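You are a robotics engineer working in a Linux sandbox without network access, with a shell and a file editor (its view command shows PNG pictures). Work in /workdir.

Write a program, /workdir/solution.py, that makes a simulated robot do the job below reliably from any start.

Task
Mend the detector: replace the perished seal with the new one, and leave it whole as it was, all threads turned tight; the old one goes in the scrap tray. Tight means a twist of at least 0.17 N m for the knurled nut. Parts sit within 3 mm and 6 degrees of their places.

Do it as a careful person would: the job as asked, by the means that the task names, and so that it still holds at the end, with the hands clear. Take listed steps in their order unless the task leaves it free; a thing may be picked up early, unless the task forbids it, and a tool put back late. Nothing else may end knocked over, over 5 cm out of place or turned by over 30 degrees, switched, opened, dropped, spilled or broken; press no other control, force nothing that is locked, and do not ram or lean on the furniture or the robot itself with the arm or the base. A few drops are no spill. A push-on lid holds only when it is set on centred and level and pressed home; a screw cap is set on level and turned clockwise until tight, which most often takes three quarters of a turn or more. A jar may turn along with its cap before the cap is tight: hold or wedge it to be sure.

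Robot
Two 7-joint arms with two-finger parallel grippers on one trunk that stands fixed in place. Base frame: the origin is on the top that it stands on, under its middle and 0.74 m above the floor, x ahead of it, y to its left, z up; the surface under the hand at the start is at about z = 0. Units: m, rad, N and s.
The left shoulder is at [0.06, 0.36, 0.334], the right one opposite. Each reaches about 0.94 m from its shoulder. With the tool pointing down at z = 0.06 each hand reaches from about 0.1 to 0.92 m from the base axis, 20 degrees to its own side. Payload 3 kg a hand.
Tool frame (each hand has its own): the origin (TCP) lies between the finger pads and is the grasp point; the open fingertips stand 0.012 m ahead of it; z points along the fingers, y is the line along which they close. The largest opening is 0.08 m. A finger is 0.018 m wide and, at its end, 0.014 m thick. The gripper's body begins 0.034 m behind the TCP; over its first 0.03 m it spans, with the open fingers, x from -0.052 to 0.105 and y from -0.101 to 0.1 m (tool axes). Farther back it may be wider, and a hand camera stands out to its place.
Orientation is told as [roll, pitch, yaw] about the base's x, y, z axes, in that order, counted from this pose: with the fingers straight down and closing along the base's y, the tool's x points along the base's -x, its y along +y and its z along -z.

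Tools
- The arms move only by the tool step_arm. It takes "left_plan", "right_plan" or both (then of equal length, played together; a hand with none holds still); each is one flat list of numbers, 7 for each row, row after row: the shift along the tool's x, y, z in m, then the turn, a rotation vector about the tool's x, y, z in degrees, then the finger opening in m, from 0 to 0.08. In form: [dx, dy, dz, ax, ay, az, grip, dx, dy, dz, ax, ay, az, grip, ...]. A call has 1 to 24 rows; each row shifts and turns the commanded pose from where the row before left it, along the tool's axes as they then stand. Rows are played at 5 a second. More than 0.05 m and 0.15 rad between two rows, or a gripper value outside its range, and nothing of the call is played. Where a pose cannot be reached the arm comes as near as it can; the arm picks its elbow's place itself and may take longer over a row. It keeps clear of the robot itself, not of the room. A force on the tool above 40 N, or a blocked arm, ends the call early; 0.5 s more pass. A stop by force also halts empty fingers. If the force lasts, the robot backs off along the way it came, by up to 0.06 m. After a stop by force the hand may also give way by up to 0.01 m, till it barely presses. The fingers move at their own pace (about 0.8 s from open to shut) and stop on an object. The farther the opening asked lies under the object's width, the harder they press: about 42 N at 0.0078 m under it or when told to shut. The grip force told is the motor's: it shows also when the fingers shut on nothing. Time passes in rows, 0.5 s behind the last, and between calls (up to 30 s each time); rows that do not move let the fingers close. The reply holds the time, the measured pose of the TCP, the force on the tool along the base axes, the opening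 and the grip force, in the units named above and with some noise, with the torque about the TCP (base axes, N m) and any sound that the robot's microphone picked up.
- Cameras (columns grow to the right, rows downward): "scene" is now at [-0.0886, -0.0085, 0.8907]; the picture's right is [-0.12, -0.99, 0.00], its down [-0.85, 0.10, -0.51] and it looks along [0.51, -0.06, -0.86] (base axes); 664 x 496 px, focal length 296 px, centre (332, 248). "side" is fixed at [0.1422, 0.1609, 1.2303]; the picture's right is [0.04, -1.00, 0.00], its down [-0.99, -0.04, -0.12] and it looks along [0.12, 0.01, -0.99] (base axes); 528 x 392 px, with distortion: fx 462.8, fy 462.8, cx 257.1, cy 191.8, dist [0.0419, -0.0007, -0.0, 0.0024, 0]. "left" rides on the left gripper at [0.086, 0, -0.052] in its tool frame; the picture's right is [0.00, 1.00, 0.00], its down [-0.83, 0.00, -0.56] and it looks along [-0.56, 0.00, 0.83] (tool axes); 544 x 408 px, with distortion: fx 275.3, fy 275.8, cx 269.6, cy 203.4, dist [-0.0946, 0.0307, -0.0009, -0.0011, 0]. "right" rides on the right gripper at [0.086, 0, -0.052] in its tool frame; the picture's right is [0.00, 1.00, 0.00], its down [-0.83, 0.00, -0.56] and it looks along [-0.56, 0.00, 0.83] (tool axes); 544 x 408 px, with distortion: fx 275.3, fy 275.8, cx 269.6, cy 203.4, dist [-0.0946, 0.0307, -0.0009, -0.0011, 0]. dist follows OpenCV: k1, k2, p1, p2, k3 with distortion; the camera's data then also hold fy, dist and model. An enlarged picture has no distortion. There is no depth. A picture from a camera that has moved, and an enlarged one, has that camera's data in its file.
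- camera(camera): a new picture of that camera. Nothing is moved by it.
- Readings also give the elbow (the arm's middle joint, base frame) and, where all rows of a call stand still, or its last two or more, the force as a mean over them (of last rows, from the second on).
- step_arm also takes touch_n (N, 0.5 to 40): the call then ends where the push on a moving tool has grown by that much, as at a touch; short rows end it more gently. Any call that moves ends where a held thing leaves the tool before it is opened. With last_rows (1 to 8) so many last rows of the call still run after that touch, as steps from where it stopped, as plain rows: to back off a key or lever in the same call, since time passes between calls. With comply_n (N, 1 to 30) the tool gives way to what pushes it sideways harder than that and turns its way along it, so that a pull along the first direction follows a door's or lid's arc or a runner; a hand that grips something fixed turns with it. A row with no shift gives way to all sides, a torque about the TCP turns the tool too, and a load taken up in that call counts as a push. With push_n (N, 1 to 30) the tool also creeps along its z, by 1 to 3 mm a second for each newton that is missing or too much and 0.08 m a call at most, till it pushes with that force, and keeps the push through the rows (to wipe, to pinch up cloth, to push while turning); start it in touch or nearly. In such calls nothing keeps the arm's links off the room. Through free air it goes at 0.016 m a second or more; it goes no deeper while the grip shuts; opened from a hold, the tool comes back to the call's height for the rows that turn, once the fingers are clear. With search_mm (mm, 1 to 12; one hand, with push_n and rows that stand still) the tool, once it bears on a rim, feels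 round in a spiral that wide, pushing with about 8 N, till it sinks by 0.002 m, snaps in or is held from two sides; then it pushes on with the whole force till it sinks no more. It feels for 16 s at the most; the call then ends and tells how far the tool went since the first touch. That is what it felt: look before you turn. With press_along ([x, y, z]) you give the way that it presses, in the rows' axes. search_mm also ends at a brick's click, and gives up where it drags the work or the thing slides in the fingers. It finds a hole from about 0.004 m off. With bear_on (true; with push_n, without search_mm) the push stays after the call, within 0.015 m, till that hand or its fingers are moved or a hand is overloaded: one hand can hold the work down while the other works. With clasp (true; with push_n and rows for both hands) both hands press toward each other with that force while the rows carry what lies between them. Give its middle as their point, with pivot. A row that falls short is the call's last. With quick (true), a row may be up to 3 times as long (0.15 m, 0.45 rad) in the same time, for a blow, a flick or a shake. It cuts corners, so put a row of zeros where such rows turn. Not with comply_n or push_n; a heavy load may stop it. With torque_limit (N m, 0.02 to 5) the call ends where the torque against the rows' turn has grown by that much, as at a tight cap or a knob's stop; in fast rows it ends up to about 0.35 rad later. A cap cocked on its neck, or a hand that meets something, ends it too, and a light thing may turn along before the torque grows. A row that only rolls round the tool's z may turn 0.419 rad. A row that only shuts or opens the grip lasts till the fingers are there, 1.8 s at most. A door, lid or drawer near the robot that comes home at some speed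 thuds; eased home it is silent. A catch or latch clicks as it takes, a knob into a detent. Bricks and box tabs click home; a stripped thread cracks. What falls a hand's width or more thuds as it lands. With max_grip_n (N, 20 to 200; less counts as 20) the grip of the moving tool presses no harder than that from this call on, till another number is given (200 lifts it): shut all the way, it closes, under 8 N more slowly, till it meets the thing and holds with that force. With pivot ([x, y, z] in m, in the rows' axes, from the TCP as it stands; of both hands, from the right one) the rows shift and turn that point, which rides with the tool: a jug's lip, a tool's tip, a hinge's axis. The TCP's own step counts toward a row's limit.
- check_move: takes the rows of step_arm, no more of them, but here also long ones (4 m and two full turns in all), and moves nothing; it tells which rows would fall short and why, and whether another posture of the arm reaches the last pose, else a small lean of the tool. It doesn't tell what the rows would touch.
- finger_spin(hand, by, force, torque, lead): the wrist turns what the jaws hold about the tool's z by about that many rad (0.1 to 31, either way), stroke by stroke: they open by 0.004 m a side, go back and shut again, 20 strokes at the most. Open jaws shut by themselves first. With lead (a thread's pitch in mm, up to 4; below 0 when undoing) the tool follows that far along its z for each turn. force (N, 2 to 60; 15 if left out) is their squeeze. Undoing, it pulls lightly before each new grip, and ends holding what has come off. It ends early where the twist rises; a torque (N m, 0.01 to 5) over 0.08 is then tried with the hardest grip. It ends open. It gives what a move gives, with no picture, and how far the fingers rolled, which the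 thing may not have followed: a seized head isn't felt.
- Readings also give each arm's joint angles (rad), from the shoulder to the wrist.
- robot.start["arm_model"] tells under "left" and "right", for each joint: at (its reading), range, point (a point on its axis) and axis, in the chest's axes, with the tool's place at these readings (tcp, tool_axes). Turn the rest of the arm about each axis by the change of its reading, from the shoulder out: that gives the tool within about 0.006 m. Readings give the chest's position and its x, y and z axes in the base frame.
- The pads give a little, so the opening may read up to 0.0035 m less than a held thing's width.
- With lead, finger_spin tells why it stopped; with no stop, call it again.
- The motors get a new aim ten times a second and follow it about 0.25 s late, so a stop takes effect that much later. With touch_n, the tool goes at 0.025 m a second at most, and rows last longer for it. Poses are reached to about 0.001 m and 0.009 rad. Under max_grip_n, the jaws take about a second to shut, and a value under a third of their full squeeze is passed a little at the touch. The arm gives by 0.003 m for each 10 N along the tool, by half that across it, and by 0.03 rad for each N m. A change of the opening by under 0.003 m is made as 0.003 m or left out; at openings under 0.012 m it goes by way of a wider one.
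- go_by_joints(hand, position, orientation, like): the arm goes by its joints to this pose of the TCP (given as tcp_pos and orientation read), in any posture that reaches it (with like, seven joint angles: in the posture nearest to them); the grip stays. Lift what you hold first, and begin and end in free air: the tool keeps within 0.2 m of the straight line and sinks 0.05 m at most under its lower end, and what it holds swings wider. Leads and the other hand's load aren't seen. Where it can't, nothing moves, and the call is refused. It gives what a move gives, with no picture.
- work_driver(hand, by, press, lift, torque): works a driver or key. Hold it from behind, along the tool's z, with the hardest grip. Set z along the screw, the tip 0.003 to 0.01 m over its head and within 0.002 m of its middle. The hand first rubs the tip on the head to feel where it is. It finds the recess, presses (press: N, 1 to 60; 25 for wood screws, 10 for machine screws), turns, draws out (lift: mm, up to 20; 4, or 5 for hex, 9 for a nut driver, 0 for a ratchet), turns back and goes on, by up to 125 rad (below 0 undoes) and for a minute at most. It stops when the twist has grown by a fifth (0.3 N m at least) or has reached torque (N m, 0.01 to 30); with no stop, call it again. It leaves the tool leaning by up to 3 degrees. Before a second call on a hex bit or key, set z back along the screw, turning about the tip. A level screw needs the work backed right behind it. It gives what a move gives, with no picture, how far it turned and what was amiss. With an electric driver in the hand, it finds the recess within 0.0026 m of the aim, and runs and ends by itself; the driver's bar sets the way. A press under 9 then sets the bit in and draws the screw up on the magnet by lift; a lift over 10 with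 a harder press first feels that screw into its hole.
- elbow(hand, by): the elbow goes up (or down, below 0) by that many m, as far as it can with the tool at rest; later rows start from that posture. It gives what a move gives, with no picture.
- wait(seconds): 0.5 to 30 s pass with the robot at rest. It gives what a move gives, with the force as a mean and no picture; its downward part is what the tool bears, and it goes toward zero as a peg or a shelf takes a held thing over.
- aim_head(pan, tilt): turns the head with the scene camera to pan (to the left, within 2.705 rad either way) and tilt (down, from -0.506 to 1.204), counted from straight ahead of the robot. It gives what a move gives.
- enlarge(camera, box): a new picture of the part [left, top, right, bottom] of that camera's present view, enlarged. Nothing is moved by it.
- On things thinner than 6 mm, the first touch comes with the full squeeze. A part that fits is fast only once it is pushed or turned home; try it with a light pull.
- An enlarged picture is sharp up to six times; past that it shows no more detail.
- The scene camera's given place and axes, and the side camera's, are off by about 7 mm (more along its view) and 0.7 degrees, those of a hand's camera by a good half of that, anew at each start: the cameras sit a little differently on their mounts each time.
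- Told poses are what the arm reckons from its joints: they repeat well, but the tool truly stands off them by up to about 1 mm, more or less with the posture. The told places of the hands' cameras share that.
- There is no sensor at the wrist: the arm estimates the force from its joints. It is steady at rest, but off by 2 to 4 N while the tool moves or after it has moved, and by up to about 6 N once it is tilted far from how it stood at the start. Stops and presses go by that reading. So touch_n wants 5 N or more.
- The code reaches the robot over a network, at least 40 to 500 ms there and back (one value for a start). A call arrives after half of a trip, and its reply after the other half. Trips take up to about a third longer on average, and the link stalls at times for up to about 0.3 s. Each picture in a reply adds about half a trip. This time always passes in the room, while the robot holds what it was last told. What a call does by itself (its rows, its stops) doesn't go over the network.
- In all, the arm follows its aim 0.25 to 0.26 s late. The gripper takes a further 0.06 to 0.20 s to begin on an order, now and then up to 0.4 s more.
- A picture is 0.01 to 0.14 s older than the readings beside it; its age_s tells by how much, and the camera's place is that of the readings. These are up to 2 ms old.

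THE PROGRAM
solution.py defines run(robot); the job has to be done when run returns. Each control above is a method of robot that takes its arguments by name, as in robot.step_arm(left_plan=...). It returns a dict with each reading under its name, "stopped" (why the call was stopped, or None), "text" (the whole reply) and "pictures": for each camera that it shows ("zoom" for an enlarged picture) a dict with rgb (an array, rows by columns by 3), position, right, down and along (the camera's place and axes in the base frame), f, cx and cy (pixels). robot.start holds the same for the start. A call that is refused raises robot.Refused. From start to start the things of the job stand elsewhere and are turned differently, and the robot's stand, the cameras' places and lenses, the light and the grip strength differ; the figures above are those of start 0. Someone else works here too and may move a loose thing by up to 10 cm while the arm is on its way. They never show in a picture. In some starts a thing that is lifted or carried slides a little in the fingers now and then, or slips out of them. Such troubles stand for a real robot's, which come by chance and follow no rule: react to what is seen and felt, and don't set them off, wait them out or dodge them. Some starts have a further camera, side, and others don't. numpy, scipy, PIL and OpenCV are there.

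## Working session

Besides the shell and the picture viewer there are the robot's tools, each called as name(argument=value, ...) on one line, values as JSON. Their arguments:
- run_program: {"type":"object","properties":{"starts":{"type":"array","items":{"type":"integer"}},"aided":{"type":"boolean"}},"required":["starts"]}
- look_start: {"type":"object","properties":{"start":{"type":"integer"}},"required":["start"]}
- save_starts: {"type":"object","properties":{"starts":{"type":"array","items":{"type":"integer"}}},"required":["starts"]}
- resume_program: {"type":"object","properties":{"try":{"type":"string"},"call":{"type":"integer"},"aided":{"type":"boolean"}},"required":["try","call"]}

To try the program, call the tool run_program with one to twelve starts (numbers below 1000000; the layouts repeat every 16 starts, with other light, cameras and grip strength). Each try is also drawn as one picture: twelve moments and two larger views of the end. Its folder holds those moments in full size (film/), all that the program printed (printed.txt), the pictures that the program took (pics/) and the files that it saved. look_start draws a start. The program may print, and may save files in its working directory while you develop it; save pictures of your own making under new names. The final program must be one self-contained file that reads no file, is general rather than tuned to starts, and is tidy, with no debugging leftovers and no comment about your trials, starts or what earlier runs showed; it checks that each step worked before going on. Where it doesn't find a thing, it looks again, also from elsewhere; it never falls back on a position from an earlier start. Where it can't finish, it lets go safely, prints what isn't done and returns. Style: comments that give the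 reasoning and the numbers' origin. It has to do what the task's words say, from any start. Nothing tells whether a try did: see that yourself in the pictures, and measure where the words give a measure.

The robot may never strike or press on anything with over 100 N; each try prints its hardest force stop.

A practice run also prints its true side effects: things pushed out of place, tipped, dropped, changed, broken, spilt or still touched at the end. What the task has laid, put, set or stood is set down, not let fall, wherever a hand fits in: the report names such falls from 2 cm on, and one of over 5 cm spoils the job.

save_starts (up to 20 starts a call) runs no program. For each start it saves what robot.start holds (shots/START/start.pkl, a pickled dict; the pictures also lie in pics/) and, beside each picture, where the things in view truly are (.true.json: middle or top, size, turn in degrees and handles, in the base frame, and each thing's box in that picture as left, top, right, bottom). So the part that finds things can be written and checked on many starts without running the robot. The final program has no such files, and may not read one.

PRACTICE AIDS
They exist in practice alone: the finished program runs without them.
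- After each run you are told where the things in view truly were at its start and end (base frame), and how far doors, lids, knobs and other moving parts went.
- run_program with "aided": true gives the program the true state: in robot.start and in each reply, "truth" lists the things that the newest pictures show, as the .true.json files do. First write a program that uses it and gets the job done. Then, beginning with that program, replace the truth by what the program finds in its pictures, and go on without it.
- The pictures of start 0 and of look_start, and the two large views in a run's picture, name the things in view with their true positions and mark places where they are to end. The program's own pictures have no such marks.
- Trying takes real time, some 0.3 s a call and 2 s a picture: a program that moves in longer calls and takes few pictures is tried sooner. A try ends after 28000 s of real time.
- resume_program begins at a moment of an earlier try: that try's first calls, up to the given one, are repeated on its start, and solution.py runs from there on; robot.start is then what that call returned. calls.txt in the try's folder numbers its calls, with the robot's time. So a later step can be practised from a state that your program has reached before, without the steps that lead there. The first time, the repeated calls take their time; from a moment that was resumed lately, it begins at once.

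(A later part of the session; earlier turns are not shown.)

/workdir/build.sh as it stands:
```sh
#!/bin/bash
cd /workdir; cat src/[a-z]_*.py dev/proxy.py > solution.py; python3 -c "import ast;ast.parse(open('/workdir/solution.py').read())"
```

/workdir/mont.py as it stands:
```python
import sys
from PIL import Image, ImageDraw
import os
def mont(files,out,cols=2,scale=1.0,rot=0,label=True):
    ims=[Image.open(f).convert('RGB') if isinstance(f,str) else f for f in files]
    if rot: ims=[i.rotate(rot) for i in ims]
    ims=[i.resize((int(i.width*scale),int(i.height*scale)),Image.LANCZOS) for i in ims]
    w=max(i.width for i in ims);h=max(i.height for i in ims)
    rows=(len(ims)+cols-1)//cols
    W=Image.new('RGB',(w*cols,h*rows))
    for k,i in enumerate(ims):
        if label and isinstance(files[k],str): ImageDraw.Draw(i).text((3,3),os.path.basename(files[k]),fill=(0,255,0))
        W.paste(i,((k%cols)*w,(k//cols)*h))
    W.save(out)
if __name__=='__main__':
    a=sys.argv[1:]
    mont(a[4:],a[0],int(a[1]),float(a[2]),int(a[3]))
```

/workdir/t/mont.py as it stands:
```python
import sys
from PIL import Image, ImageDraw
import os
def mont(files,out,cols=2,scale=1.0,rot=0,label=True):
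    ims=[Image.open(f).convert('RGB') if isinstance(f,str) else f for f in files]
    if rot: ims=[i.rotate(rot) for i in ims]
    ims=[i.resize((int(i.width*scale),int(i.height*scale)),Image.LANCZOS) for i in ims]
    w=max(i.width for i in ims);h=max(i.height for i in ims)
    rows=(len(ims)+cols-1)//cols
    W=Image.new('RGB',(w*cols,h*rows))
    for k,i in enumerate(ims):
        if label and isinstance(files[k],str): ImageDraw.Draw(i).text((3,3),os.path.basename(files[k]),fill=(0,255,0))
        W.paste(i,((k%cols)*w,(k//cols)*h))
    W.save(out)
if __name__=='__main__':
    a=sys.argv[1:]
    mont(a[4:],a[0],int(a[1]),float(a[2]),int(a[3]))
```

```bash
cd /workdir && sed -n 481,940p src/d_job.py
```

```text
    def put_on(self, pose, feel_from):
        """Carry the held part over its pose on the detector and lower it until it bears there."""
        hand, thing = self.hand, self.hold.thing
        self.travel(pose.at(max(ABOVE, STUD_TOP + thing.kind.hold_z + 0.02)))
        self.check_hold()
        pose = pose.raised(self.slide_in_hand())
        hand.settle(pose.raised(feel_from))
        if self.lower(pose) > 0.003:
            hand.feel_in()
        self.check_hold()
        note("seated", thing.name, hand.pose.place - pose.place)
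        return hand.pose.place[2] < pose.place[2] + 0.004

    def recover(self, trouble):
        """After a trouble: put back what has slipped, rise and take an easy posture."""
        hand = self.hand
        if self.hold and (isinstance(trouble, Slipped) or not self.holds(self.hold.thing.kind)):
            thing, taken, here = self.hold.thing, self.hold.pose, hand.pose
            in_place = apart(here.place, taken.place) < 0.005
            if in_place and hand.grips and here.pitch < SIDEWAYS - 5:
                with contextlib.suppress(Slipped):
                    hand.feel(taken, step=0.002)
            if in_place or not hand.grips:
                # It has fallen straight down: onto its seat if over that, else to the table.
                over_home = apart(here.place, thing.home) < 0.016
                self.let_go(thing.place if in_place else thing.home if over_home else at_height(here.place, 0))
        if self.hold is None and hand.grips:
            hand.jaws(min(hand.width + 0.015, 0.08))
        with contextlib.suppress(OutOfReach):   # as high as the arm gets
            if hand.pose.place[2] < ABOVE and hand.feel(hand.pose.at(ABOVE), touch=15):
                raise Trouble("the hand is caught")
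            hand.go(hand.pose.at(CEILING))
        hand.unwind()

    # --------------------------------------------------------------------- nuts

    def round_nut(self, nut, z):
        """Bring the open jaws down round a nut on its stud, square to the head's boss."""
        hand, pose = self.hand, Pose(at_height(nut.home, z), self.detector.yaw)
        hand.opening = NUT.opening
        self.travel(pose.at(ABOVE))
        hand.settle(pose.at(0.195))
        if hand.feel(pose) > 0.002:
            raise Trouble("the fingers met something on the way down to a nut")
        hand.opening = NUT_FREE
        return pose

    def aside(self, pose, angle):
        return Pose(pose.place, self.detector.yaw + angle)

    def leave_nut(self, pose):
        """Turn square again before rising: aslant, the palm may reach under the other shoulder."""
        self.hand.go(pose)
        self.hand.go(pose.at(ABOVE), step=0.02)

    def feel_studs(self):
        """The camera is off by 1 to 2 mm, too much for turning a nut. Jaws that shut on a
        fixed nut draw the hand to its middle: twice, crosswise, that gives its place to 0.2 mm."""
        studs = []
        for nut in self.nuts[::-1]:
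            pose, across, distances = self.round_nut(nut, NUT.seat + NUT.hold_z + 0.001), [], []
            for angle in (45, -45):
                self.hand.go(self.aside(pose, angle))
                self.hand.shut_on(NUT)
                if not self.holds(NUT):
                    raise Trouble("a nut is not where it was seen")
                across.append(self.hand.pose.axes[:2, 1])
                distances.append(across[-1] @ self.hand.pose.place[:2])
                self.hand.jaws(NUT_FREE)
            studs.insert(0, at_height(np.linalg.solve(across, distances), 0))
            self.leave_nut(pose)
        centre, line = (studs[0] + studs[1]) / 2, studs[1] - studs[0]
        note("felt", centre * 1000, np.linalg.norm(line) * 1000, np.degrees(np.arctan2(line[1], line[0])))
        if abs(np.linalg.norm(line) - 2 * STUD) > 0.002 or apart(centre, self.detector.place) > 0.005:
            raise Trouble("the studs do not feel to be where they were seen")
        self.shifts["right"] += centre - self.detector.place
        self.set_detector(centre, nearest_angle(np.degrees(np.arctan2(line[1], line[0])), self.detector.yaw))
        self.keep_room()

    def spin_nut(self, way, strokes, lead=PITCH, shut=NUT.shut):
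        """Strokes of grip, turn, open and turn back (way 1 undoes), following the thread."""
        self.hand.twist(strokes * [(shut, way * STROKE, way * lead * STROKE / 360),
                                   (NUT_FREE, -way * STROKE, 0)])

    def unscrew(self, nut):
        """Run a nut off its thread and lift it; a light pull tells whether it is free."""
        hand = self.hand
        pose = self.round_nut(nut, nut.place[2] + NUT.hold_z)
        hand.go(self.aside(pose, -STROKE / 2))
        hand.shut_on(NUT)
        if not self.holds(NUT):
            nut.place = at_height(nut.place, 0)
            raise Trouble("a nut is no longer on its stud")
        loose = nut.home + THREAD * UP
        if nut.place[2] < loose[2]:
            self.spin_nut(1, 1, shut=0.0)       # the hardest grip breaks it loose
            self.spin_nut(1, round(THREAD / PITCH * 360 / STROKE) - 1)
        nut.place = loose
        for _ in range(8):
            hand.go(Pose(loose + NUT.hold_z * UP, self.detector.yaw - STROKE / 2))
            self.spin_nut(1, 1, lead=0)
            hand.twist([(NUT.shut, STROKE, 0)])
            self.take_hold(nut)
            if not hand.feel(self.hold.pose.raised(0.012), step=0.002, touch=8):
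                hand.go(hand.pose.at(ABOVE), step=0.005, touch=15)
                return self.check_hold()
            note("still on")
            hand.go(self.hold.pose, step=0.002, touch=7)
            self.let_go(loose, NUT_FREE)
        raise Trouble("a nut does not come off")

    def screw_on(self, nut):
        """Set the held nut on its stud and run it down to a turn short of the head, which
        would tilt if one nut were tight before the other is on."""
        hand, loose = self.hand, nut.home + THREAD * UP
        if not self.put_on(grasp_pose(NUT, loose, self.detector.yaw + STROKE / 2), 0.016):
            # A nut that cannot be lifted again has caught the thread, wherever the hand is.
            if not hand.feel(hand.pose.raised(0.012), step=0.002, touch=8):
                raise Trouble("a nut does not go onto its stud")
        hand.twist([(NUT.shut, -STROKE, 0)])
        self.let_go(nut.home, NUT_FREE)
        hand.go(Pose(loose + NUT.hold_z * UP, self.detector.yaw + STROKE / 2))
        self.spin_nut(-1, 17)

    def run_down(self, nut):
        """Turn a nut the rest of the way onto the head, where the twist rises from nothing.
        Slowly, since pads that skid fast over the knurl jolt the hand."""
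        pose = self.round_nut(nut, NUT.seat + NUT.hold_z)
        for _ in range(12):
            self.hand.go(self.aside(pose, STROKE / 2))
            self.hand.twist([(NUT.shut, -STROKE, 0)], pace=5)
            twist = self.hand.let_twist_go(NUT_FREE)
            note("snug", twist)
            if twist > 0.06:
                break
        self.leave_nut(pose)

    def tighten(self, nut):
        """Turn a nut with the hardest grip until the pads skid, then measure the twist that
        it holds. That rises and falls with each rib of the knurl, so try at several angles."""
        hand = self.hand
        self.fit(nut)
        for _ in range(4):
            pose = self.round_nut(nut, NUT.seat + NUT.hold_z)
            hand.go(self.aside(pose, 50))
            hand.twist([(0.0, -100, 0), (NUT_FREE, 100, 0)], pace=6)
            for _ in range(8):
                hand.twist([(0.0, -12, 0)], pace=4)
                twist = hand.let_twist_go(NUT_FREE)
                note("twist", twist)
                if twist >= TIGHT:
                    break
            self.leave_nut(pose)
            if twist >= TIGHT and self.sits(nut):
                return
            self.run_down(nut)
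        raise Trouble("a nut does not get tight")

    # -------------------------------------------------------------------- steps

    def seat_pose(self, thing):
        """The hand round the head or the tube in the whole detector."""
        if thing is self.tube:
            return self.between_studs(TUBE.seat + TUBE.hold_z)
        return grasp_pose(HEAD, thing.home, self.detector.yaw)

    def take_off(self, thing):
        """Take a part off the detector and see that it stands upright on the table."""
        if thing.on_detector and not self.hold:
            if thing in self.nuts:
                self.unscrew(thing)
            else:
                try:
                    self.grasp(thing, self.seat_pose(thing))
                except Trouble:
                    if not self.hold and not self.hand.grips and self.hand.opening == thing.kind.shut:
                        thing.place = at_height(thing.place, 0)
                    raise
        for _ in range(6):
            if self.hold:
                self.park()
            self.find(thing)
            pose = self.best_grasp(thing)
            if thing.kind in FALLEN:
                with contextlib.suppress(OutOfReach):   # then it is first moved as it lies
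                    pose = self.best_grasp(thing, tip=True)
            elif pose.pitch == 0:
                return pose
            self.grasp(thing, pose)
        raise Trouble(f"the {thing.name} cannot be stood upright in a free place")

    def fit(self, thing):
        """Put a part in its place and see that it sits there. One that sits badly goes back
        to the table for a fresh grasp."""
        if thing.on_detector and not self.hold and self.sits(thing):
            return
        self.grasp(thing, self.take_off(thing))
        if thing in self.nuts:
            self.screw_on(thing)
        else:
            # The descent is felt from just over the studs: the palm's for the tube, the plate's for the head.
            if not self.put_on(self.seat_pose(thing), 0.06 if thing is self.tube else 0.033):
                raise Trouble(f"the {thing.name} does not go home")
            self.let_go(thing.home)
        if not self.sits(thing):
            raise Trouble(f"the {thing.name} does not sit at its place")

    def clear_way(self, points):
        """Stand elsewhere what is loose on the table and near these points of the hand."""
        self.kept_free = np.concatenate([self.kept_free, points])
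        for thing in self.others(self.detector, self.tray):
            if not thing.on_detector and thing_gap(points, thing).min() < 0.01:
                note("in the way", thing.name)
                self.grasp(thing, self.take_off(thing))
                self.take_off(thing)

    def come_down_over_float(self, pose):
        """Go down with the upright hand, past the studs' tops and on to this pose."""
        hand = self.hand
        self.travel(pose.at(ABOVE))
        hand.settle(pose.at(0.195))
        blocked = hand.feel(pose.at(0.135))
        if self.hold:
            self.check_hold()
        if blocked or hand.feel(pose.at(max(0.085, pose.place[2])), step=0.003):
            raise Trouble("the hand met something on the way down to the seal's seat")
        hand.go(pose, step=0.002)

    def stud_side(self, pose):
        """Whether the studs' line is turned anticlockwise (1) or clockwise (-1) from the hand."""
        return np.sign(nearest_angle(self.detector.yaw, pose.yaw, 180) - pose.yaw)

    def pluck_old_seal(self):
        """A seal that has fallen back may hang aslant on the float's dome. The upright hand
        gets it there, closing the same way as the one that lost it; the dome passes between."""
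        hand = self.hand
        pose = Pose(at_height(self.detector.place, 0.092),
                    self.detector.yaw - 39 * self.stud_side(self.sideways_grasp()))
        hand.opening = OLD_SEAL.opening
        self.come_down_over_float(pose)
        hand.jaws(0.044)                # any further, a seal that gives way would pinch the float
        if hand.width > ON_FLOAT:
            hand.shut_on(OLD_SEAL)
        note("pluck", hand.width)
        hand.go(pose.at(0.135), step=0.002)
        hand.shut_on(OLD_SEAL)
        hand.go(pose.at(ABOVE), step=0.01)
        if hand.grips:
            self.hold = Hold(self.old_seal, pose, hand.width)

    def shut_on_old_seal(self, pose):
        """Come down to this pose and shut; False, with the jaws open again, if it is not there."""
        hand = self.hand
        # Stopped 0.0045 short, the fingers' lower edges still overlap the seal by 0.003.
        if hand.feel(pose, step=0.002) > 0.0045:
            raise Trouble("the hand met something on the way down to the perished seal")
        hand.shut_on(OLD_SEAL)
        if hand.width > ON_FLOAT:
            return True
        hand.jaws(OLD_SEAL.opening)
        return False

    def tip_old_seal(self, grasp):
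        """On its seat the seal is to be had only by the pads' lower corners. It may drop out
        of those when it leaves the float, for it goes oval at once and sinks by some mm. So
        draw it back and lean it on the spigot's rim, which is 0.017 high. True if it was moved."""
        hand = self.hand
        for count in range(3):
            if np.linalg.norm(self.off_home(self.old_seal)[0]) > 0.002 or not self.shut_on_old_seal(grasp):
                return count > 0
            up = grasp.at(hand.pose.place[2] + 0.021)
            if hand.feel(up, step=0.004, touch=15):
                raise Trouble("the perished seal does not come up")
            back = up.moved(0.005 * heading(up.yaw))
            hand.go(back)
            hand.go(back.raised(-0.003))
            hand.jaws(OLD_SEAL.opening)
        return True

    def draw_old_seal(self, grasp):
        """With the fingers round the near stud, get hold of the seal and take it off the float."""
        hand = self.hand
        if self.tip_old_seal(grasp):
            pose = grasp.moved(0.0015 * heading(grasp.yaw))
        else:
            # It has fallen back and may lean any way. Further round, the palm lets the tips get
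            # 0.004 deeper, but there a finger's shank would press the stud as the seal goes oval.
            yaw = grasp.yaw - 9 * self.stud_side(grasp)
            pose = Pose(at_height(self.detector.place + 0.008 * heading(yaw), grasp.place[2]), yaw, SIDEWAYS)
            hand.go(pose.at(0.075), step=0.002)
        if not any(self.shut_on_old_seal(pose.raised(rise)) for rise in (0.002, 0.008)):
            self.old_seal.place = at_height(self.old_seal.place, 0)
            raise Trouble("the perished seal is no longer on its seat")
        self.hold = Hold(self.old_seal, hand.pose, hand.width)
        if (hand.feel(pose.at(0.075), step=0.004, touch=15)
                or hand.feel(grasp.at(0.09), step=0.004, touch=15) or hand.width < ON_FLOAT):
            raise Slipped("the perished seal does not come up")
        hand.feel(grasp.at(0.13), step=0.002, touch=15)
        self.check_hold()

    def lift_old_seal(self):
        hand = self.hand
        if self.retries and not self.sits(self.old_seal, 0.5):
            self.pluck_old_seal()
            if self.hold:
                return
        self.come_over(lambda: self.upright(self.sideways_grasp()))
        grasp = self.sideways_grasp()
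        self.clear_way(hand_points(grasp, OLD_SEAL.opening))
        hand.opening = OLD_SEAL.opening
        self.travel(self.upright(grasp))
        note("sideways", grasp.place, grasp.yaw)
        hand.go(grasp.at(0.225))
        hand.settle(grasp.at(0.195))
        if hand.feel(grasp.at(0.075)):
            raise Trouble("the hand met something on the way down between the studs")
        self.draw_old_seal(grasp)
        hand.go(grasp.at(0.225), step=0.01)

    def see_tray(self, tray):
        view = self.look()
        found = [view.refine(c) for c in self.candidates(view, tray, tray.place, 0.15)]
        note("tray", tray.place, [(f.place, f.yaw, f.score) for f in found])
        if found:
            self.put_at(tray, found[0])
        return bool(found)

    def come_over_tray(self):
        """Bring the leaning hand over the tray, where a look from close by shows it."""
        for _ in range(3):
            pose, expected = self.come_over(self.tray_pose), self.tray.place
            self.hand.go(pose.at(0.13), step=0.03)
            if not self.see_tray(self.tray):
                self.search(self.tray, self.see_tray)
            elif apart(self.tray.place, expected) < 0.012:
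                return
        raise Trouble("the scrap tray is not where it was seen")

    def old_seal_in_tray(self):
        """Whether the seal is to be seen with the tray's floor all round it."""
        view = self.look()
        found = [view.refine(c) for c in view.spot(OLD_SEAL, self.tray.place, 0.12, TRAY_FLOOR)]
        note("in tray", [(f.place, f.score, view.share("grey", circle(0.035, 0)[:, 0] + f.place)) for f in found])
        found = [f for f in found if f.score > 0.4 and view.share("grey", circle(0.035, 0)[:, 0] + f.place) > 0.5]
        self.old_seal.place = found[0].place if found else at_height(self.old_seal.place, 0)
        return bool(found)

    def scrap_old_seal(self):
        hand, seal = self.hand, self.old_seal
        if self.hold and self.hold.thing is not seal:
            self.take_off(self.hold.thing)
        if not self.hold and seal.on_detector:
            self.lift_old_seal()
        elif not self.hold:             # it has slipped on the way, maybe into the tray
            self.come_over_tray()
            if not self.old_seal_in_tray():
                self.grasp(seal, self.take_off(seal))
        if self.hold:
            self.check_hold()
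            self.come_over_tray()
            pose = self.tray_pose()
            self.travel(pose.at(0.13))
            hand.go(pose.raised(0.028), step=0.02)
            self.check_hold()
            if hand.feel(pose, step=0.003) > 0.01:
                raise Trouble("the hand met something on the way down to the tray")
            self.let_go(at_height(self.tray.place, TRAY_FLOOR), 0.058)
            hand.go(pose.at(0.13), step=0.02)
            if not self.old_seal_in_tray():
                raise Trouble("the perished seal is not to be seen in the tray")
        # The hand is righted over the detector: near its own shoulder the arm has no room for it.
        self.travel(Pose(at_height(self.detector.place, 0.24), easy_yaw(self.detector.place) - 45))

    def fit_new_seal(self):
        """The palm meets the float at 0.070, with the seal 0.003 past the spigot's rim. From
        there the spigot guides it the last 0.015."""
        hand, seal = self.hand, self.new_seal
        if self.hold or not seal.on_detector:
            self.grasp(seal, self.take_off(seal))
        elif self.sits(seal, 0.5):
            return
        else:
            hand.opening = 0.06         # it hangs on the rim: take it again from there
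        pose = self.between_studs(0.0712)
        self.come_down_over_float(pose)
        if not self.hold:
            hand.shut_on(NEW_SEAL)
            self.hold = Hold(seal, pose, hand.width)
        if hand.width < ON_FLOAT:       # on the float it is round again and forces the jaws open
            self.let_go(at_height(seal.home, 0), 0.06)
            raise Trouble("the new seal is not on the float")
        # With under 1 mm of play, one side may rest on the rim: sway it until that side is off.
        along, across = 0.003 * heading(pose.yaw), 0.0012 * heading(pose.yaw + 90)
        for off in (-along, across, along, -across, 0):
            hand.go(Pose(pose.place + off, pose.yaw), step=0.001, touch=10)
        self.let_go(seal.home, 0.06)
        hand.go(pose.at(ABOVE), step=0.02)
        if not self.sits(seal, 0.5):
            raise Trouble("the new seal does not lie on its seat")

    def finish(self):
        if not self.sits(self.head):
            raise Trouble("the vent head does not sit at its place")
        self.hand.go(self.hand.pose.at(HIGH), step=0.03)

    def steps(self):
        first, second = self.nuts
        return [("finding the things", self.survey),
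                ("feeling for the studs", self.feel_studs),
                ("first nut off", lambda: self.take_off(first)),
                ("second nut off", lambda: self.take_off(second)),
                ("vent head off", lambda: self.take_off(self.head)),
                ("sight tube off", lambda: self.take_off(self.tube)),
                ("perished seal into the scrap tray", self.scrap_old_seal),
                ("new seal on", self.fit_new_seal),
                ("sight tube on", lambda: self.fit(self.tube)),
                ("vent head on", lambda: self.fit(self.head)),
                ("second nut on", lambda: self.fit(second)),
                ("first nut on", lambda: self.fit(first)),
                ("first nut snug", lambda: self.run_down(first)),
                ("second nut snug", lambda: self.run_down(second)),
                ("second nut tight", lambda: self.tighten(second)),
                ("first nut tight", lambda: self.tighten(first)),
                ("last look", self.finish)]

    def attempt(self, what, step):
        """Run a step, and again from where things then are if it goes wrong."""
        for self.retries in range(5):
            try:
                note("STEP", what)
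                step()
                return True
            except (Trouble, self.robot.Refused) as trouble:
                print(f"{what}: {trouble}")
                note("TROUBLE", trouble)
                self.look()
                with contextlib.suppress(Trouble, self.robot.Refused):
                    self.recover(trouble)
        return False

    def give_up(self):
        """Set down what is held and keep the hand clear."""
        with contextlib.suppress(Trouble, self.robot.Refused):
            if self.hold:
                self.park()
            self.hand.go(self.hand.pose.at(HIGH), step=0.02, touch=15)


def run(robot):
    job = Job(robot)
    steps = job.steps()
    for index, (what, step) in enumerate(steps):
        if not job.attempt(what, step):
            job.give_up()
            print("Not done:", ", ".join(later for later, _ in steps[index:]))
            return
    print("Done: the new seal is in, the perished one in the scrap tray, and both nuts are tight.")
```

```bash
cd /workdir && ./build.sh && wc -l solution.py && cat lg.sh
```

```text
1721 solution.py
#!/bin/bash
# usage: lg.sh rundir [from to]  : full log between call numbers; without: notes only
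cd /workdir; R=runs/$1
if [ -z "$2" ]; then grep -E '^N|^H|^P [0-9]+ [a-z]+ .+|!!|^R|Error' $R/log.txt | sed 's/ q=\[[^]]*\]//' | cut -c1-${W:-230}
else awk -v a=$2 -v b=$3 '$2>=a && $2<=b' $R/log.txt | sed "${Q:-s/ q=\[[^]]*\]//}" | cut -c1-${W:-230}; fi
```

run_program(starts=[42,49,50,51,52,53,54,55,56,57,58,59], aided=true)

```text
start 42: the program ran to its end; ended at 857 s after 394 calls; force stops 0; side effects: none; picture: runs/062_start42/film.png
truly, at the start (base frame, m): detector float middle [0.335, 0.14, 0.073], turned -90.0 degrees; seal middle [0.436, 0.147, 0.006], turned -113.0 degrees; sight tube middle [0.335, 0.14, 0.094], turned -90.0 degrees; vent head middle [0.335, 0.14, 0.164], turned -90.0 degrees; knurled nut middle [0.335, 0.181, 0.163], turned -90.0 degrees; knurled nut middle [0.335, 0.099, 0.163], turned -90.0 degrees; perished seal middle [0.335, 0.14, 0.048], turned -90.0 degrees; scrap tray top [0.394, -0.249, 0.004], turned -51.0 degrees; leaflet middle [0.606, 0.392, 0.133], turned -94.0 degrees
truly, at the end (base frame, m): detector float middle [0.335, 0.14, 0.073], turned -91.0 degrees; seal middle [0.335, 0.14, 0.048], turned -127.0 degrees; sight tube middle [0.335, 0.14, 0.094], turned -87.0 degrees; vent head middle [0.336, 0.14, 0.164], turned -90.0 degrees; knurled nut middle [0.335, 0.181, 0.163], turned 178.0 degrees; knurled nut middle [0.335, 0.099, 0.163], turned 21.0 degrees; perished seal middle [0.394, -0.248, 0.01], turned -96.0 degrees; scrap tray top [0.394, -0.249, 0.004], turned -51.0 degrees; leaflet middle [0.606, 0.392, 0.133], turned -94.0 degrees
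Done: the new seal is in, the perished one in the scrap tray, and both nuts are tight.

start 49: the program ran to its end; ended at 880 s after 396 calls; force stops 0; side effects: none; picture: runs/062_start49/film.png
truly, at the start (base frame, m): detector float middle [0.235, 0.14, 0.073], turned -90.0 degrees; seal middle [0.188, -0.008, 0.006], turned 86.0 degrees; sight tube middle [0.235, 0.14, 0.094], turned -90.0 degrees; vent head middle [0.235, 0.14, 0.164], turned -90.0 degrees; knurled nut middle [0.235, 0.181, 0.163], turned -90.0 degrees; knurled nut middle [0.235, 0.099, 0.163], turned -90.0 degrees; perished seal middle [0.235, 0.14, 0.048], turned -90.0 degrees; scrap tray top [0.252, -0.234, 0.004], turned -127.0 degrees; leaflet middle [0.501, 0.371, 0.133], turned -82.0 degrees
truly, at the end (base frame, m): seal middle [0.234, 0.14, 0.048], turned 65.0 degrees; sight tube middle [0.235, 0.14, 0.094], turned -75.0 degrees; vent head middle [0.235, 0.14, 0.164], turned -91.0 degrees; knurled nut middle [0.235, 0.181, 0.163], turned 173.0 degrees; knurled nut middle [0.235, 0.099, 0.163], turned 10.0 degrees; perished seal middle [0.26, -0.235, 0.01], turned -77.0 degrees; scrap tray top [0.252, -0.234, 0.004], turned -127.0 degrees; leaflet middle [0.501, 0.371, 0.133], turned -82.0 degrees; door lever middle [0.722, 1.011, 0.281], turned to -0.0 degrees (shut 0.0, open 40.0)
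truly, parts that move: door lever turns from 0 (shut) to 40 (open) degrees: -0 at the start, -0 to -0 on the way, -0 at the end
Done: the new seal is in, the perished one in the scrap tray, and both nuts are tight.

start 50: the program ran to its end; ended at 800 s after 399 calls; force stops 0; side effects: none; picture: runs/062_start50/film.png
truly, at the start (base frame, m): seal middle [0.247, 0.027, 0.006], turned -32.0 degrees; sight tube middle [0.185, 0.19, 0.094], turned -90.0 degrees; vent head middle [0.185, 0.19, 0.164], turned -90.0 degrees; knurled nut middle [0.185, 0.231, 0.163], turned -90.0 degrees; knurled nut middle [0.185, 0.149, 0.163], turned -90.0 degrees; perished seal middle [0.185, 0.19, 0.048], turned -90.0 degrees; scrap tray top [0.235, -0.208, 0.004], turned -103.0 degrees; leaflet middle [0.391, 0.514, 0.133], turned -89.0 degrees
truly, at the end (base frame, m): seal middle [0.185, 0.191, 0.048], turned -58.0 degrees; sight tube middle [0.185, 0.19, 0.094], turned -78.0 degrees; vent head middle [0.185, 0.191, 0.164], turned -90.0 degrees; knurled nut middle [0.185, 0.231, 0.163], turned 120.0 degrees; knurled nut middle [0.185, 0.149, 0.163], turned 34.0 degrees; perished seal middle [0.235, -0.207, 0.01], turned -57.0 degrees; scrap tray top [0.235, -0.208, 0.004], turned -103.0 degrees; leaflet middle [0.391, 0.514, 0.133], turned -89.0 degrees; door lever middle [0.672, 1.062, 0.281], turned to -0.0 degrees (shut 0.0, open 40.0)
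truly, parts that move: door lever turns from 0 (shut) to 40 (open) degrees: -0 at the start, -0 to -0 on the way, -0 at the end
Done: the new seal is in, the perished one in the scrap tray, and both nuts are tight.

start 51: the program ran to its end; ended at 788 s after 415 calls; force stops 0; side effects: none; picture: runs/062_start51/film.png
truly, at the start (base frame, m): detector float middle [0.335, 0.14, 0.073], turned -90.0 degrees; seal middle [0.186, -0.046, 0.006], turned -38.0 degrees; sight tube middle [0.335, 0.14, 0.094], turned -90.0 degrees; vent head middle [0.335, 0.14, 0.164], turned -90.0 degrees; knurled nut middle [0.335, 0.181, 0.163], turned -90.0 degrees; knurled nut middle [0.335, 0.099, 0.163], turned -90.0 degrees; perished seal middle [0.335, 0.14, 0.048], turned -90.0 degrees; scrap tray top [0.31, -0.226, 0.004], turned -92.0 degrees; leaflet middle [0.506, 0.461, 0.133], turned -102.0 degrees
truly, at the end (base frame, m): detector float middle [0.335, 0.14, 0.073], turned -90.0 degrees; seal middle [0.335, 0.14, 0.048], turned -54.0 degrees; sight tube middle [0.335, 0.139, 0.094], turned -90.0 degrees; vent head middle [0.336, 0.14, 0.164], turned -90.0 degrees; knurled nut middle [0.335, 0.181, 0.163], turned 55.0 degrees; knurled nut middle [0.335, 0.099, 0.163], turned -12.0 degrees; perished seal middle [0.321, -0.226, 0.01], turned -47.0 degrees; scrap tray top [0.31, -0.226, 0.004], turned -92.0 degrees; leaflet middle [0.506, 0.461, 0.133], turned -102.0 degrees
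perished seal into the scrap tray: a part has slipped out of the fingers
Done: the new seal is in, the perished one in the scrap tray, and both nuts are tight.

start 52: the program ran to its end; ended at 182 s after 126 calls; force stops 0; side effects: none; picture: runs/062_start52/film.png
truly, at the start (base frame, m): detector float middle [0.335, 0.14, 0.073], turned -90.0 degrees; seal middle [0.223, -0.002, 0.006], turned 125.0 degrees; sight tube middle [0.335, 0.14, 0.094], turned -90.0 degrees; vent head middle [0.335, 0.14, 0.164], turned -90.0 degrees; knurled nut middle [0.335, 0.181, 0.163], turned -90.0 degrees; knurled nut middle [0.335, 0.099, 0.163], turned -90.0 degrees; perished seal middle [0.335, 0.14, 0.048], turned -90.0 degrees; scrap tray top [0.459, -0.103, 0.004], turned -64.0 degrees; leaflet middle [0.562, 0.325, 0.133], turned -74.0 degrees; scrap tray middle [0.459, -0.103, 0.011], turned -64.0 degrees
truly, at the end (base frame, m): detector float middle [0.335, 0.14, 0.073], turned -90.0 degrees; seal middle [0.223, -0.002, 0.006], turned 125.0 degrees; sight tube middle [0.335, 0.14, 0.094], turned -90.0 degrees; top gasket middle [0.335, 0.14, 0.135], turned -90.0 degrees; vent head middle [0.335, 0.14, 0.164], turned -90.0 degrees; knurled nut middle [0.335, 0.181, 0.163], turned -90.0 degrees; knurled nut middle [0.335, 0.099, 0.163], turned -90.0 degrees; perished seal middle [0.335, 0.14, 0.048], turned -90.0 degrees; scrap tray top [0.459, -0.103, 0.004], turned -64.0 degrees; scrap tray middle [0.459, -0.103, 0.011], turned -64.0 degrees
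finding the things: the pictures of the detector do not agree
finding the things: the pictures of the detector do not agree
finding the things: the pictures of the detector do not agree
finding the things: the pictures of the detector do not agree
finding the things: the pictures of the detector do not agree
Not done: finding the things, feeling for the studs, first nut off, second nut off, vent head off, sight tube off, perished seal into the scrap tray, new seal on, sight tube on, vent head on, second nut on, first nut on, first nut snug, second nut snug, second nut tight, first nut tight, last look

start 53: the program ran to its end; ended at 840 s after 386 calls; force stops 0; side effects: none; picture: runs/062_start53/film.png
truly, at the start (base frame, m): detector float middle [0.335, 0.14, 0.073], turned -90.0 degrees; seal middle [0.201, 0.096, 0.006], turned -109.0 degrees; sight tube middle [0.335, 0.14, 0.094], turned -90.0 degrees; vent head middle [0.335, 0.14, 0.164], turned -90.0 degrees; knurled nut middle [0.335, 0.181, 0.163], turned -90.0 degrees; knurled nut middle [0.335, 0.099, 0.163], turned -90.0 degrees; perished seal middle [0.335, 0.14, 0.048], turned -90.0 degrees; scrap tray top [0.238, -0.081, 0.004], turned -129.0 degrees; leaflet middle [0.543, 0.429, 0.133], turned -90.0 degrees
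truly, at the end (base frame, m): detector float middle [0.335, 0.14, 0.073], turned -90.0 degrees; seal middle [0.335, 0.14, 0.048], turned -101.0 degrees; sight tube middle [0.336, 0.14, 0.094], turned -78.0 degrees; vent head middle [0.335, 0.14, 0.164], turned -90.0 degrees; knurled nut middle [0.335, 0.181, 0.163], turned 120.0 degrees; knurled nut middle [0.335, 0.099, 0.163], turned 77.0 degrees; perished seal middle [0.238, -0.08, 0.01], turned -84.0 degrees; scrap tray top [0.238, -0.081, 0.004], turned -129.0 degrees; scrap tray middle [0.238, -0.081, 0.011], turned -129.0 degrees; leaflet middle [0.543, 0.429, 0.133], turned -90.0 degrees
Done: the new seal is in, the perished one in the scrap tray, and both nuts are tight.

start 54: the program ran to its end; ended at 702 s after 470 calls; force stops 0; side effects: none; picture: runs/062_start54/film.png
truly, at the start (base frame, m): detector float middle [0.335, 0.14, 0.073], turned -90.0 degrees; seal middle [0.353, -0.003, 0.006], turned -176.0 degrees; sight tube middle [0.335, 0.14, 0.094], turned -90.0 degrees; vent head middle [0.335, 0.14, 0.164], turned -90.0 degrees; knurled nut middle [0.335, 0.181, 0.163], turned -90.0 degrees; knurled nut middle [0.335, 0.099, 0.163], turned -90.0 degrees; perished seal middle [0.335, 0.14, 0.048], turned -90.0 degrees; scrap tray top [0.398, -0.196, 0.004], turned -112.0 degrees; leaflet middle [0.502, 0.358, 0.133], turned -83.0 degrees; scrap tray middle [0.398, -0.196, 0.011], turned -112.0 degrees
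truly, at the end (base frame, m): detector float middle [0.335, 0.14, 0.073], turned -90.0 degrees; seal middle [0.335, 0.14, 0.048], turned 155.0 degrees; sight tube middle [0.185, 0.016, 0.04], turned -84.0 degrees; top gasket middle [0.185, 0.016, 0.082], turned -84.0 degrees; vent head middle [0.186, 0.19, 0.021], turned -148.0 degrees; knurled nut middle [0.46, 0.04, 0.008], turned 70.0 degrees; knurled nut middle [0.185, 0.09, 0.008], turned 122.0 degrees; perished seal middle [0.408, -0.2, 0.01], turned -67.0 degrees; scrap tray top [0.398, -0.196, 0.004], turned -112.0 degrees; scrap tray middle [0.398, -0.196, 0.011], turned -112.0 degrees
new seal on: the new seal does not lie on its seat
new seal on: the new seal is not on the float
new seal on: the new seal is not to be found
new seal on: the new seal is not to be found
new seal on: the new seal is not to be found
Not done: new seal on, sight tube on, vent head on, second nut on, first nut on, first nut snug, second nut snug, second nut tight, first nut tight, last look

start 55: the program ran to its end; ended at 876 s after 447 calls; force stops 0; side effects: none; picture: runs/062_start55/film.png
truly, at the start (base frame, m): detector float middle [0.235, 0.09, 0.073], turned -90.0 degrees; seal middle [0.319, 0.058, 0.006], turned 2.0 degrees; sight tube middle [0.235, 0.09, 0.094], turned -90.0 degrees; vent head middle [0.235, 0.09, 0.164], turned -90.0 degrees; knurled nut middle [0.235, 0.131, 0.163], turned -90.0 degrees; knurled nut middle [0.235, 0.049, 0.163], turned -90.0 degrees; perished seal middle [0.235, 0.09, 0.048], turned -90.0 degrees; scrap tray top [0.356, -0.121, 0.004], turned 94.0 degrees; leaflet middle [0.468, 0.362, 0.133], turned -89.0 degrees
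truly, at the end (base frame, m): seal middle [0.235, 0.091, 0.048], turned -38.0 degrees; sight tube middle [0.236, 0.09, 0.094], turned -75.0 degrees; vent head middle [0.236, 0.09, 0.164], turned -90.0 degrees; knurled nut middle [0.235, 0.131, 0.163], turned 145.0 degrees; knurled nut middle [0.235, 0.049, 0.163], turned 25.0 degrees; perished seal middle [0.356, -0.12, 0.01], turned -130.0 degrees; scrap tray top [0.356, -0.121, 0.004], turned 94.0 degrees; door lever middle [0.722, 0.961, 0.281], turned to -0.0 degrees (shut 0.0, open 40.0); scrap tray middle [0.356, -0.121, 0.011], turned 94.0 degrees; leaflet middle [0.468, 0.362, 0.133], turned -89.0 degrees
truly, parts that move: door lever turns from 0 (shut) to 40 (open) degrees: -0 at the start, -0 to -0 on the way, -0 at the end
second nut on: a pose was out of reach
Done: the new seal is in, the perished one in the scrap tray, and both nuts are tight.

start 56: the program ran to its end; ended at 743 s after 393 calls; force stops 0; side effects: none; picture: runs/062_start56/film.png
truly, at the start (base frame, m): detector float middle [0.285, 0.19, 0.073], turned -90.0 degrees; seal middle [0.359, -0.008, 0.006], turned -118.0 degrees; sight tube middle [0.285, 0.19, 0.094], turned -90.0 degrees; vent head middle [0.285, 0.19, 0.164], turned -90.0 degrees; knurled nut middle [0.285, 0.231, 0.163], turned -90.0 degrees; knurled nut middle [0.285, 0.149, 0.163], turned -90.0 degrees; perished seal middle [0.285, 0.19, 0.048], turned -90.0 degrees; scrap tray top [0.211, -0.176, 0.004], turned -86.0 degrees; leaflet middle [0.54, 0.568, 0.133], turned -84.0 degrees
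truly, at the end (base frame, m): detector float middle [0.286, 0.189, 0.073], turned -90.0 degrees; seal middle [0.285, 0.19, 0.048], turned -163.0 degrees; sight tube middle [0.285, 0.19, 0.094], turned -105.0 degrees; vent head middle [0.285, 0.19, 0.164], turned -90.0 degrees; knurled nut middle [0.285, 0.231, 0.163], turned 146.0 degrees; knurled nut middle [0.285, 0.149, 0.163], turned 53.0 degrees; perished seal middle [0.211, -0.176, 0.01], turned -39.0 degrees; scrap tray top [0.211, -0.176, 0.004], turned -86.0 degrees; leaflet middle [0.54, 0.568, 0.133], turned -84.0 degrees
Done: the new seal is in, the perished one in the scrap tray, and both nuts are tight.

start 57: the program ran to its end; ended at 834 s after 420 calls; force stops 1, the hardest at 40 N; side effects: none; picture: runs/062_start57/film.png
truly, at the start (base frame, m): seal middle [0.167, -0.024, 0.006], turned -51.0 degrees; sight tube middle [0.135, 0.14, 0.094], turned -90.0 degrees; vent head middle [0.135, 0.14, 0.164], turned -90.0 degrees; knurled nut middle [0.135, 0.181, 0.163], turned -90.0 degrees; knurled nut middle [0.135, 0.099, 0.163], turned -90.0 degrees; perished seal middle [0.135, 0.14, 0.048], turned -90.0 degrees; scrap tray top [0.166, -0.179, 0.004], turned -68.0 degrees; leaflet middle [0.364, 0.443, 0.133], turned -107.0 degrees
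truly, at the end (base frame, m): seal middle [0.135, 0.14, 0.048], turned -114.0 degrees; sight tube middle [0.135, 0.14, 0.094], turned -75.0 degrees; vent head middle [0.135, 0.141, 0.164], turned -90.0 degrees; knurled nut middle [0.135, 0.181, 0.163], turned 74.0 degrees; knurled nut middle [0.135, 0.099, 0.163], turned 144.0 degrees; perished seal middle [0.175, -0.175, 0.01], turned -23.0 degrees; scrap tray top [0.166, -0.179, 0.004], turned -68.0 degrees; leaflet middle [0.364, 0.443, 0.133], turned -107.0 degrees; scrap tray middle [0.166, -0.179, 0.011], turned -68.0 degrees
new seal on: stopped in row 2 (right hand): the force on the tool passed its limit at 40 N (the readings are from after the stop); the commanded pose is now the measured one
Done: the new seal is in, the perished one in the scrap tray, and both nuts are tight.

start 58: the program ran to its end; ended at 860 s after 428 calls; force stops 1, the hardest at 40 N; side effects: none; picture: runs/062_start58/film.png
truly, at the start (base frame, m): detector float middle [0.335, 0.14, 0.073], turned -90.0 degrees; seal middle [0.436, 0.147, 0.006], turned -113.0 degrees; sight tube middle [0.335, 0.14, 0.094], turned -90.0 degrees; vent head middle [0.335, 0.14, 0.164], turned -90.0 degrees; knurled nut middle [0.335, 0.181, 0.163], turned -90.0 degrees; knurled nut middle [0.335, 0.099, 0.163], turned -90.0 degrees; perished seal middle [0.335, 0.14, 0.048], turned -90.0 degrees; scrap tray top [0.394, -0.249, 0.004], turned -51.0 degrees; leaflet middle [0.606, 0.392, 0.133], turned -94.0 degrees
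truly, at the end (base frame, m): detector float middle [0.335, 0.14, 0.073], turned -90.0 degrees; seal middle [0.335, 0.14, 0.048], turned -126.0 degrees; sight tube middle [0.335, 0.14, 0.094], turned -135.0 degrees; vent head middle [0.336, 0.139, 0.164], turned -90.0 degrees; knurled nut middle [0.335, 0.181, 0.163], turned -154.0 degrees; knurled nut middle [0.335, 0.099, 0.163], turned 7.0 degrees; perished seal middle [0.392, -0.248, 0.01], turned -94.0 degrees; scrap tray top [0.394, -0.249, 0.004], turned -51.0 degrees; leaflet middle [0.606, 0.392, 0.133], turned -94.0 degrees
new seal on: stopped in row 2 (right hand): the force on the tool passed its limit at 40 N (the readings are from after the stop); the commanded pose is now the measured one
Done: the new seal is in, the perished one in the scrap tray, and both nuts are tight.

start 59: the program ran to its end; ended at 748 s after 391 calls; force stops 0; side effects: none; picture: runs/062_start59/film.png
truly, at the start (base frame, m): detector float middle [0.285, 0.19, 0.073], turned -90.0 degrees; seal middle [0.31, 0.001, 0.006], turned 46.0 degrees; sight tube middle [0.285, 0.19, 0.094], turned -90.0 degrees; vent head middle [0.285, 0.19, 0.164], turned -90.0 degrees; knurled nut middle [0.285, 0.231, 0.163], turned -90.0 degrees; knurled nut middle [0.285, 0.149, 0.163], turned -90.0 degrees; perished seal middle [0.285, 0.19, 0.048], turned -90.0 degrees; scrap tray top [0.302, -0.199, 0.004], turned -58.0 degrees; leaflet middle [0.5, 0.508, 0.133], turned -101.0 degrees; scrap tray middle [0.302, -0.199, 0.011], turned -58.0 degrees
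truly, at the end (base frame, m): detector float middle [0.285, 0.189, 0.073], turned -90.0 degrees; seal middle [0.285, 0.19, 0.048], turned 27.0 degrees; sight tube middle [0.286, 0.19, 0.094], turned -75.0 degrees; vent head middle [0.285, 0.19, 0.164], turned -90.0 degrees; knurled nut middle [0.285, 0.231, 0.163], turned 134.0 degrees; knurled nut middle [0.285, 0.149, 0.163], turned 37.0 degrees; perished seal middle [0.305, -0.205, 0.01], turned -103.0 degrees; scrap tray top [0.302, -0.199, 0.004], turned -58.0 degrees; leaflet middle [0.5, 0.508, 0.133], turned -101.0 degrees
Done: the new seal is in, the perished one in the scrap tray, and both nuts are tight.
```

```bash
cd /workdir && mkdir -p old/src_062 && cp src/*.py old/src_062/ && ./lg.sh 062_start52 | head -60
```

```text
N 0 t=0 STEP finding the things
P 2 scene float[335 140 73] seal[223 -2 6] tube[335 140 94] head[335 140 164]y-90 nut[335 181 163] nut[335 99 163] old[335 140 48] tray[459 -103 4]y-64 tray[459 -103 11]y-64
P 3 scene gasket[335 140 135]
N 22 t=29.3 calib [0. 0. 0. 0. 0. 0.] [0.334 0.14  0.   ] 90 inf
N 22 t=29.3 TROUBLE the pictures of the detector do not agree
N 25 t=36.3 STEP finding the things
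N 47 t=64.5 calib [0. 0. 0. 0. 0. 0.] [0.334 0.14  0.   ] 90 inf
N 47 t=64.5 TROUBLE the pictures of the detector do not agree
N 50 t=71.8 STEP finding the things
N 72 t=99.8 calib [0. 0. 0. 0. 0. 0.] [0.334 0.14  0.   ] 90 inf
N 72 t=99.8 TROUBLE the pictures of the detector do not agree
N 75 t=107.0 STEP finding the things
N 97 t=135.0 calib [0. 0. 0. 0. 0. 0.] [0.334 0.14  0.   ] 90 inf
N 97 t=135.0 TROUBLE the pictures of the detector do not agree
N 100 t=142.4 STEP finding the things
N 122 t=171.1 calib [0. 0. 0. 0. 0. 0.] [0.334 0.14  0.   ] 90 inf
N 122 t=171.1 TROUBLE the pictures of the detector do not agree
```

```bash
cd /workdir && ./lg.sh 062_start54 | grep -n -A40 "STEP new seal on" | head -70
```

```text
51:N 190 t=361.2 STEP new seal on
52-N 196 t=366.0 close new seal [0.3567 0.     0.    ] (([ 0.3532 -0.0018  0.    ] 0 0.9913 ))
53-P 218 right seal[335 140 53]t6
54-N 218 t=397.8 sits new seal [-0.5099  0.029   0.    ] 0 0.4072 0.6784
55-N 218 t=397.8 TROUBLE the new seal does not lie on its seat
56:N 221 t=401.9 STEP new seal on
57-N 224 t=405.3 sits new seal [-0.4858  0.7284  0.    ] 0 0.454 0.6357
58-N 233 t=426.3 TROUBLE the new seal is not on the float
59-P 234 right seal[335 140 48]
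60:N 238 t=437.2 STEP new seal on
61-N 245 t=442.3 search new seal ()
62-N 251 t=449.4 search new seal ()
63-P 254 right tray[398 -196 11]y-112
64-N 257 t=456.4 search new seal ()
65-N 263 t=463.5 search new seal ()
66-N 270 t=471.8 search new seal ()
67-N 276 t=478.8 search new seal ()
68-N 282 t=486.1 search new seal ()
69-N 288 t=493.1 search new seal ()
70-N 294 t=499.8 search new seal ()
71-N 300 t=506.8 search new seal ()
72-N 306 t=513.3 search new seal ()
73-N 312 t=520.3 search new seal ()
74-N 312 t=520.3 TROUBLE the new seal is not to be found
75:N 315 t=524.5 STEP new seal on
76-N 322 t=529.6 search new seal ()
77-N 328 t=536.6 search new seal ()
78-P 331 right tray[398 -196 11]y-112
79-N 334 t=543.7 search new seal ()
80-N 340 t=550.7 search new seal ()
81-N 347 t=559.1 search new seal ()
82-N 353 t=566.1 search new seal ()
83-N 359 t=573.6 search new seal ()
84-N 365 t=580.6 search new seal ()
85-N 371 t=587.3 search new seal ()
86-N 377 t=594.5 search new seal ()
87-N 383 t=601.0 search new seal ()
88-N 389 t=608.2 search new seal ()
89-N 389 t=608.2 TROUBLE the new seal is not to be found
90:N 392 t=612.4 STEP new seal on
91-N 399 t=617.5 search new seal ()
92-N 405 t=624.5 search new seal ()
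93-P 408 right tray[398 -196 11]y-112
94-N 411 t=631.6 search new seal ()
95-N 417 t=638.6 search new seal ()
96-N 424 t=646.9 search new seal ()
97-N 430 t=653.9 search new seal ()
98-N 436 t=661.2 search new seal ()
99-N 442 t=668.2 search new seal ()
100-N 448 t=674.9 search new seal ()
101-N 454 t=681.9 search new seal ()
102-N 460 t=688.4 search new seal ()
103-N 466 t=695.4 search new seal ()
104-N 466 t=695.4 TROUBLE the new seal is not to be found
```

```bash
cd /workdir && ./lg.sh 062_start52 1 24 | cut -c1-200; cat pm.sh; cat t/common.py | head -80; ls runs/062_start52/pics | head -30
```

```text
m 1 t=1.4 aim_head [482.5 -49.1 399.5] [0.0 0.1 0.1] F[0.0 0.1 0.0] Mz=-0.01 w=80.1 gf=0.1 {'pan': 0.0, 'tilt': 1.1}  
P 2 scene float[335 140 73] seal[223 -2 6] tube[335 140 94] head[335 140 164]y-90 nut[335 181 163] nut[335 99 163] old[335 140 48] tray[459 -103 4]y-64 tray[459 -103 11]y-64
P 3 scene gasket[335 140 135]
m 4 t=6.7 go_by_joints [522.4 679.8 483.2] [-13.8 -6.9 32.5] F[-0.5 -1.3 -0.7] Mz=0.13 w=80.1 gf=0.0   
m 5 t=8.2 aim_head [482.5 -49.2 399.5] [0.0 0.1 0.1] F[0.0 0.2 0.2] Mz=0.03 w=80.1 gf=0.1 {'pan': 0.0, 'tilt': 1.1}  
P 6 scene 
P 7 scene 
m 8 t=12.2 7 [330.0 140.7 399.0] [-0.2 0.0 0.1] F[-0.4 -0.1 0.4] Mz=0.02 w=80.1 gf=0.1   
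m 9 t=13.8 3 [330.4 140.5 310.1] [-0.1 0.0 0.1] F[2.1 1.3 0.6] Mz=-0.08 w=80.1 gf=0.1   
P 10 right 
P 11 right 
m 12 t=17.1 3 [333.7 139.7 217.2] [-0.1 0.1 0.1] F[1.2 0.8 1.0] Mz=-0.08 w=80.1 gf=0.1   
P 13 right 
m 14 t=20.3 7 [334.6 140.1 217.7] [0.0 0.1 54.8] F[2.0 -0.2 1.5] Mz=0.00 w=80.1 gf=0.1   
P 15 right 
m 16 t=23.9 9 [334.2 139.8 217.6] [0.1 0.2 125.2] F[1.1 -0.1 -0.1] Mz=0.01 w=80.1 gf=0.0   
P 17 right 
m 18 t=27.0 7 [334.2 140.2 218.1] [0.0 0.3 180.0] F[1.6 -0.6 0.7] Mz=0.06 w=80.1 gf=0.1   
P 19 right 
m 20 t=29.3 3 [333.6 139.5 310.3] [-0.2 0.0 179.8] F[0.7 0.9 0.1] Mz=0.04 w=80.1 gf=0.1   
P 21 right 
P 22 right 
N 22 t=29.3 calib [0. 0. 0. 0. 0. 0.] [0.334 0.14  0.   ] 90 inf
N 22 t=29.3 TROUBLE the pictures of the detector do not agree
P 23 right 
m 24 t=33.5 2 [333.5 139.0 359.9] [-0.3 0.1 179.8] F[1.3 1.7 0.9] Mz=-0.10 w=80.1 gf=0.0   
#!/bin/bash
# pm.sh run cols scale n1 n2 ... : montage of pictures by my log's call numbers
cd /workdir; python3 - "$@" <<'P'
import sys,glob,re
from PIL import Image,ImageDraw
from mont import mont
run,cols,scale=sys.argv[1],int(sys.argv[2]),float(sys.argv[3]); ims=[]
def pics(run):
    ns=[int(l.split()[1]) for l in open(f'runs/{run}/log.txt') if l.startswith('P ')]
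    fs=[f for f in sorted(glob.glob(f'runs/{run}/pics/*.png'),key=lambda f:int(f.split('/')[-1].split('_')[0])) if not f.split('/')[-1].startswith('000')]
    return dict(zip(ns,fs[-len(ns):]))
for a in sys.argv[4:]:
    r,n=(a.split(':') if ':' in a else (run,a))
    if ':' in a and '_' not in r: r=run.split('_')[0]+'_start'+r
    f=pics(r)[int(n)]; im=Image.open(f).convert('RGB').point(lambda v:min(255,int(v*1.25))).resize((544,408)); ImageDraw.Draw(im).text((3,3),a+' '+f.split('/')[-1],fill=(0,255,0)); ims.append(im)
mont(ims,'/tmp/m.png',cols,scale)
P
import sys,pickle,glob,json,time,numpy as np
from PIL import Image
for fn in sorted(glob.glob('/workdir/src/[a-z]_*.py')): exec(compile(open(fn).read(),fn,'exec'))
from mont import mont
np.set_printoptions(precision=2,suppress=True,linewidth=200)
def load(fn):
    j=json.load(open(fn.replace('.png','.json'))); j['rgb']=np.array(Image.open(fn).convert('RGB')); return j
def draw(pic,v,edges,place,axes=np.eye(3),col=(0,255,0),im=None,k=1):
    if im is None: im=cv2.resize(np.clip(pic['rgb']*1.3,0,255).astype(np.uint8),None,fx=k,fy=k,interpolation=cv2.INTER_CUBIC)
    P=edges[:,0]@axes.T+place; N=edges[:,2]@axes.T
    for p in v.pixel(P[np.sum(N*(v.place-P),1)>0]): cv2.circle(im,(int(round((p[0]+.5)*k-.5)),int(round((p[1]+.5)*k-.5))),1,col,-1)
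    return im
def looks(run):
    L=[json.loads(l) for l in open(f'/workdir/runs/{run}/looks.jsonl')]
    fs=sorted(glob.glob(f'/workdir/runs/{run}/pics/*_zoom.png'),key=lambda f:int(f.split('/')[-1].split('_')[0]))
    for l,f in zip(L,fs[-len(L):]): l['file']=f
    return L
def view_of(l,mount=True):
    pic=load(l['file']); v=View(pic,l['table'])
    if mount: v.set_mount(np.array(l['mount']),np.array(l.get('shift',0)))
    return pic,v
000_left.json
000_left.png
000_right.json
000_right.png
000_scene.json
000_scene.png
000_side.json
000_side.png
002_zoom.json
002_zoom.png
003_zoom.json
003_zoom.png
007_zoom.json
007_zoom.png
008_zoom.json
008_zoom.png
012_zoom.json
012_zoom.png
013_zoom.json
013_zoom.png
015_zoom.json
015_zoom.png
018_zoom.json
018_zoom.png
021_zoom.json
021_zoom.png
023_zoom.json
023_zoom.png
026_zoom.json
026_zoom.png
```

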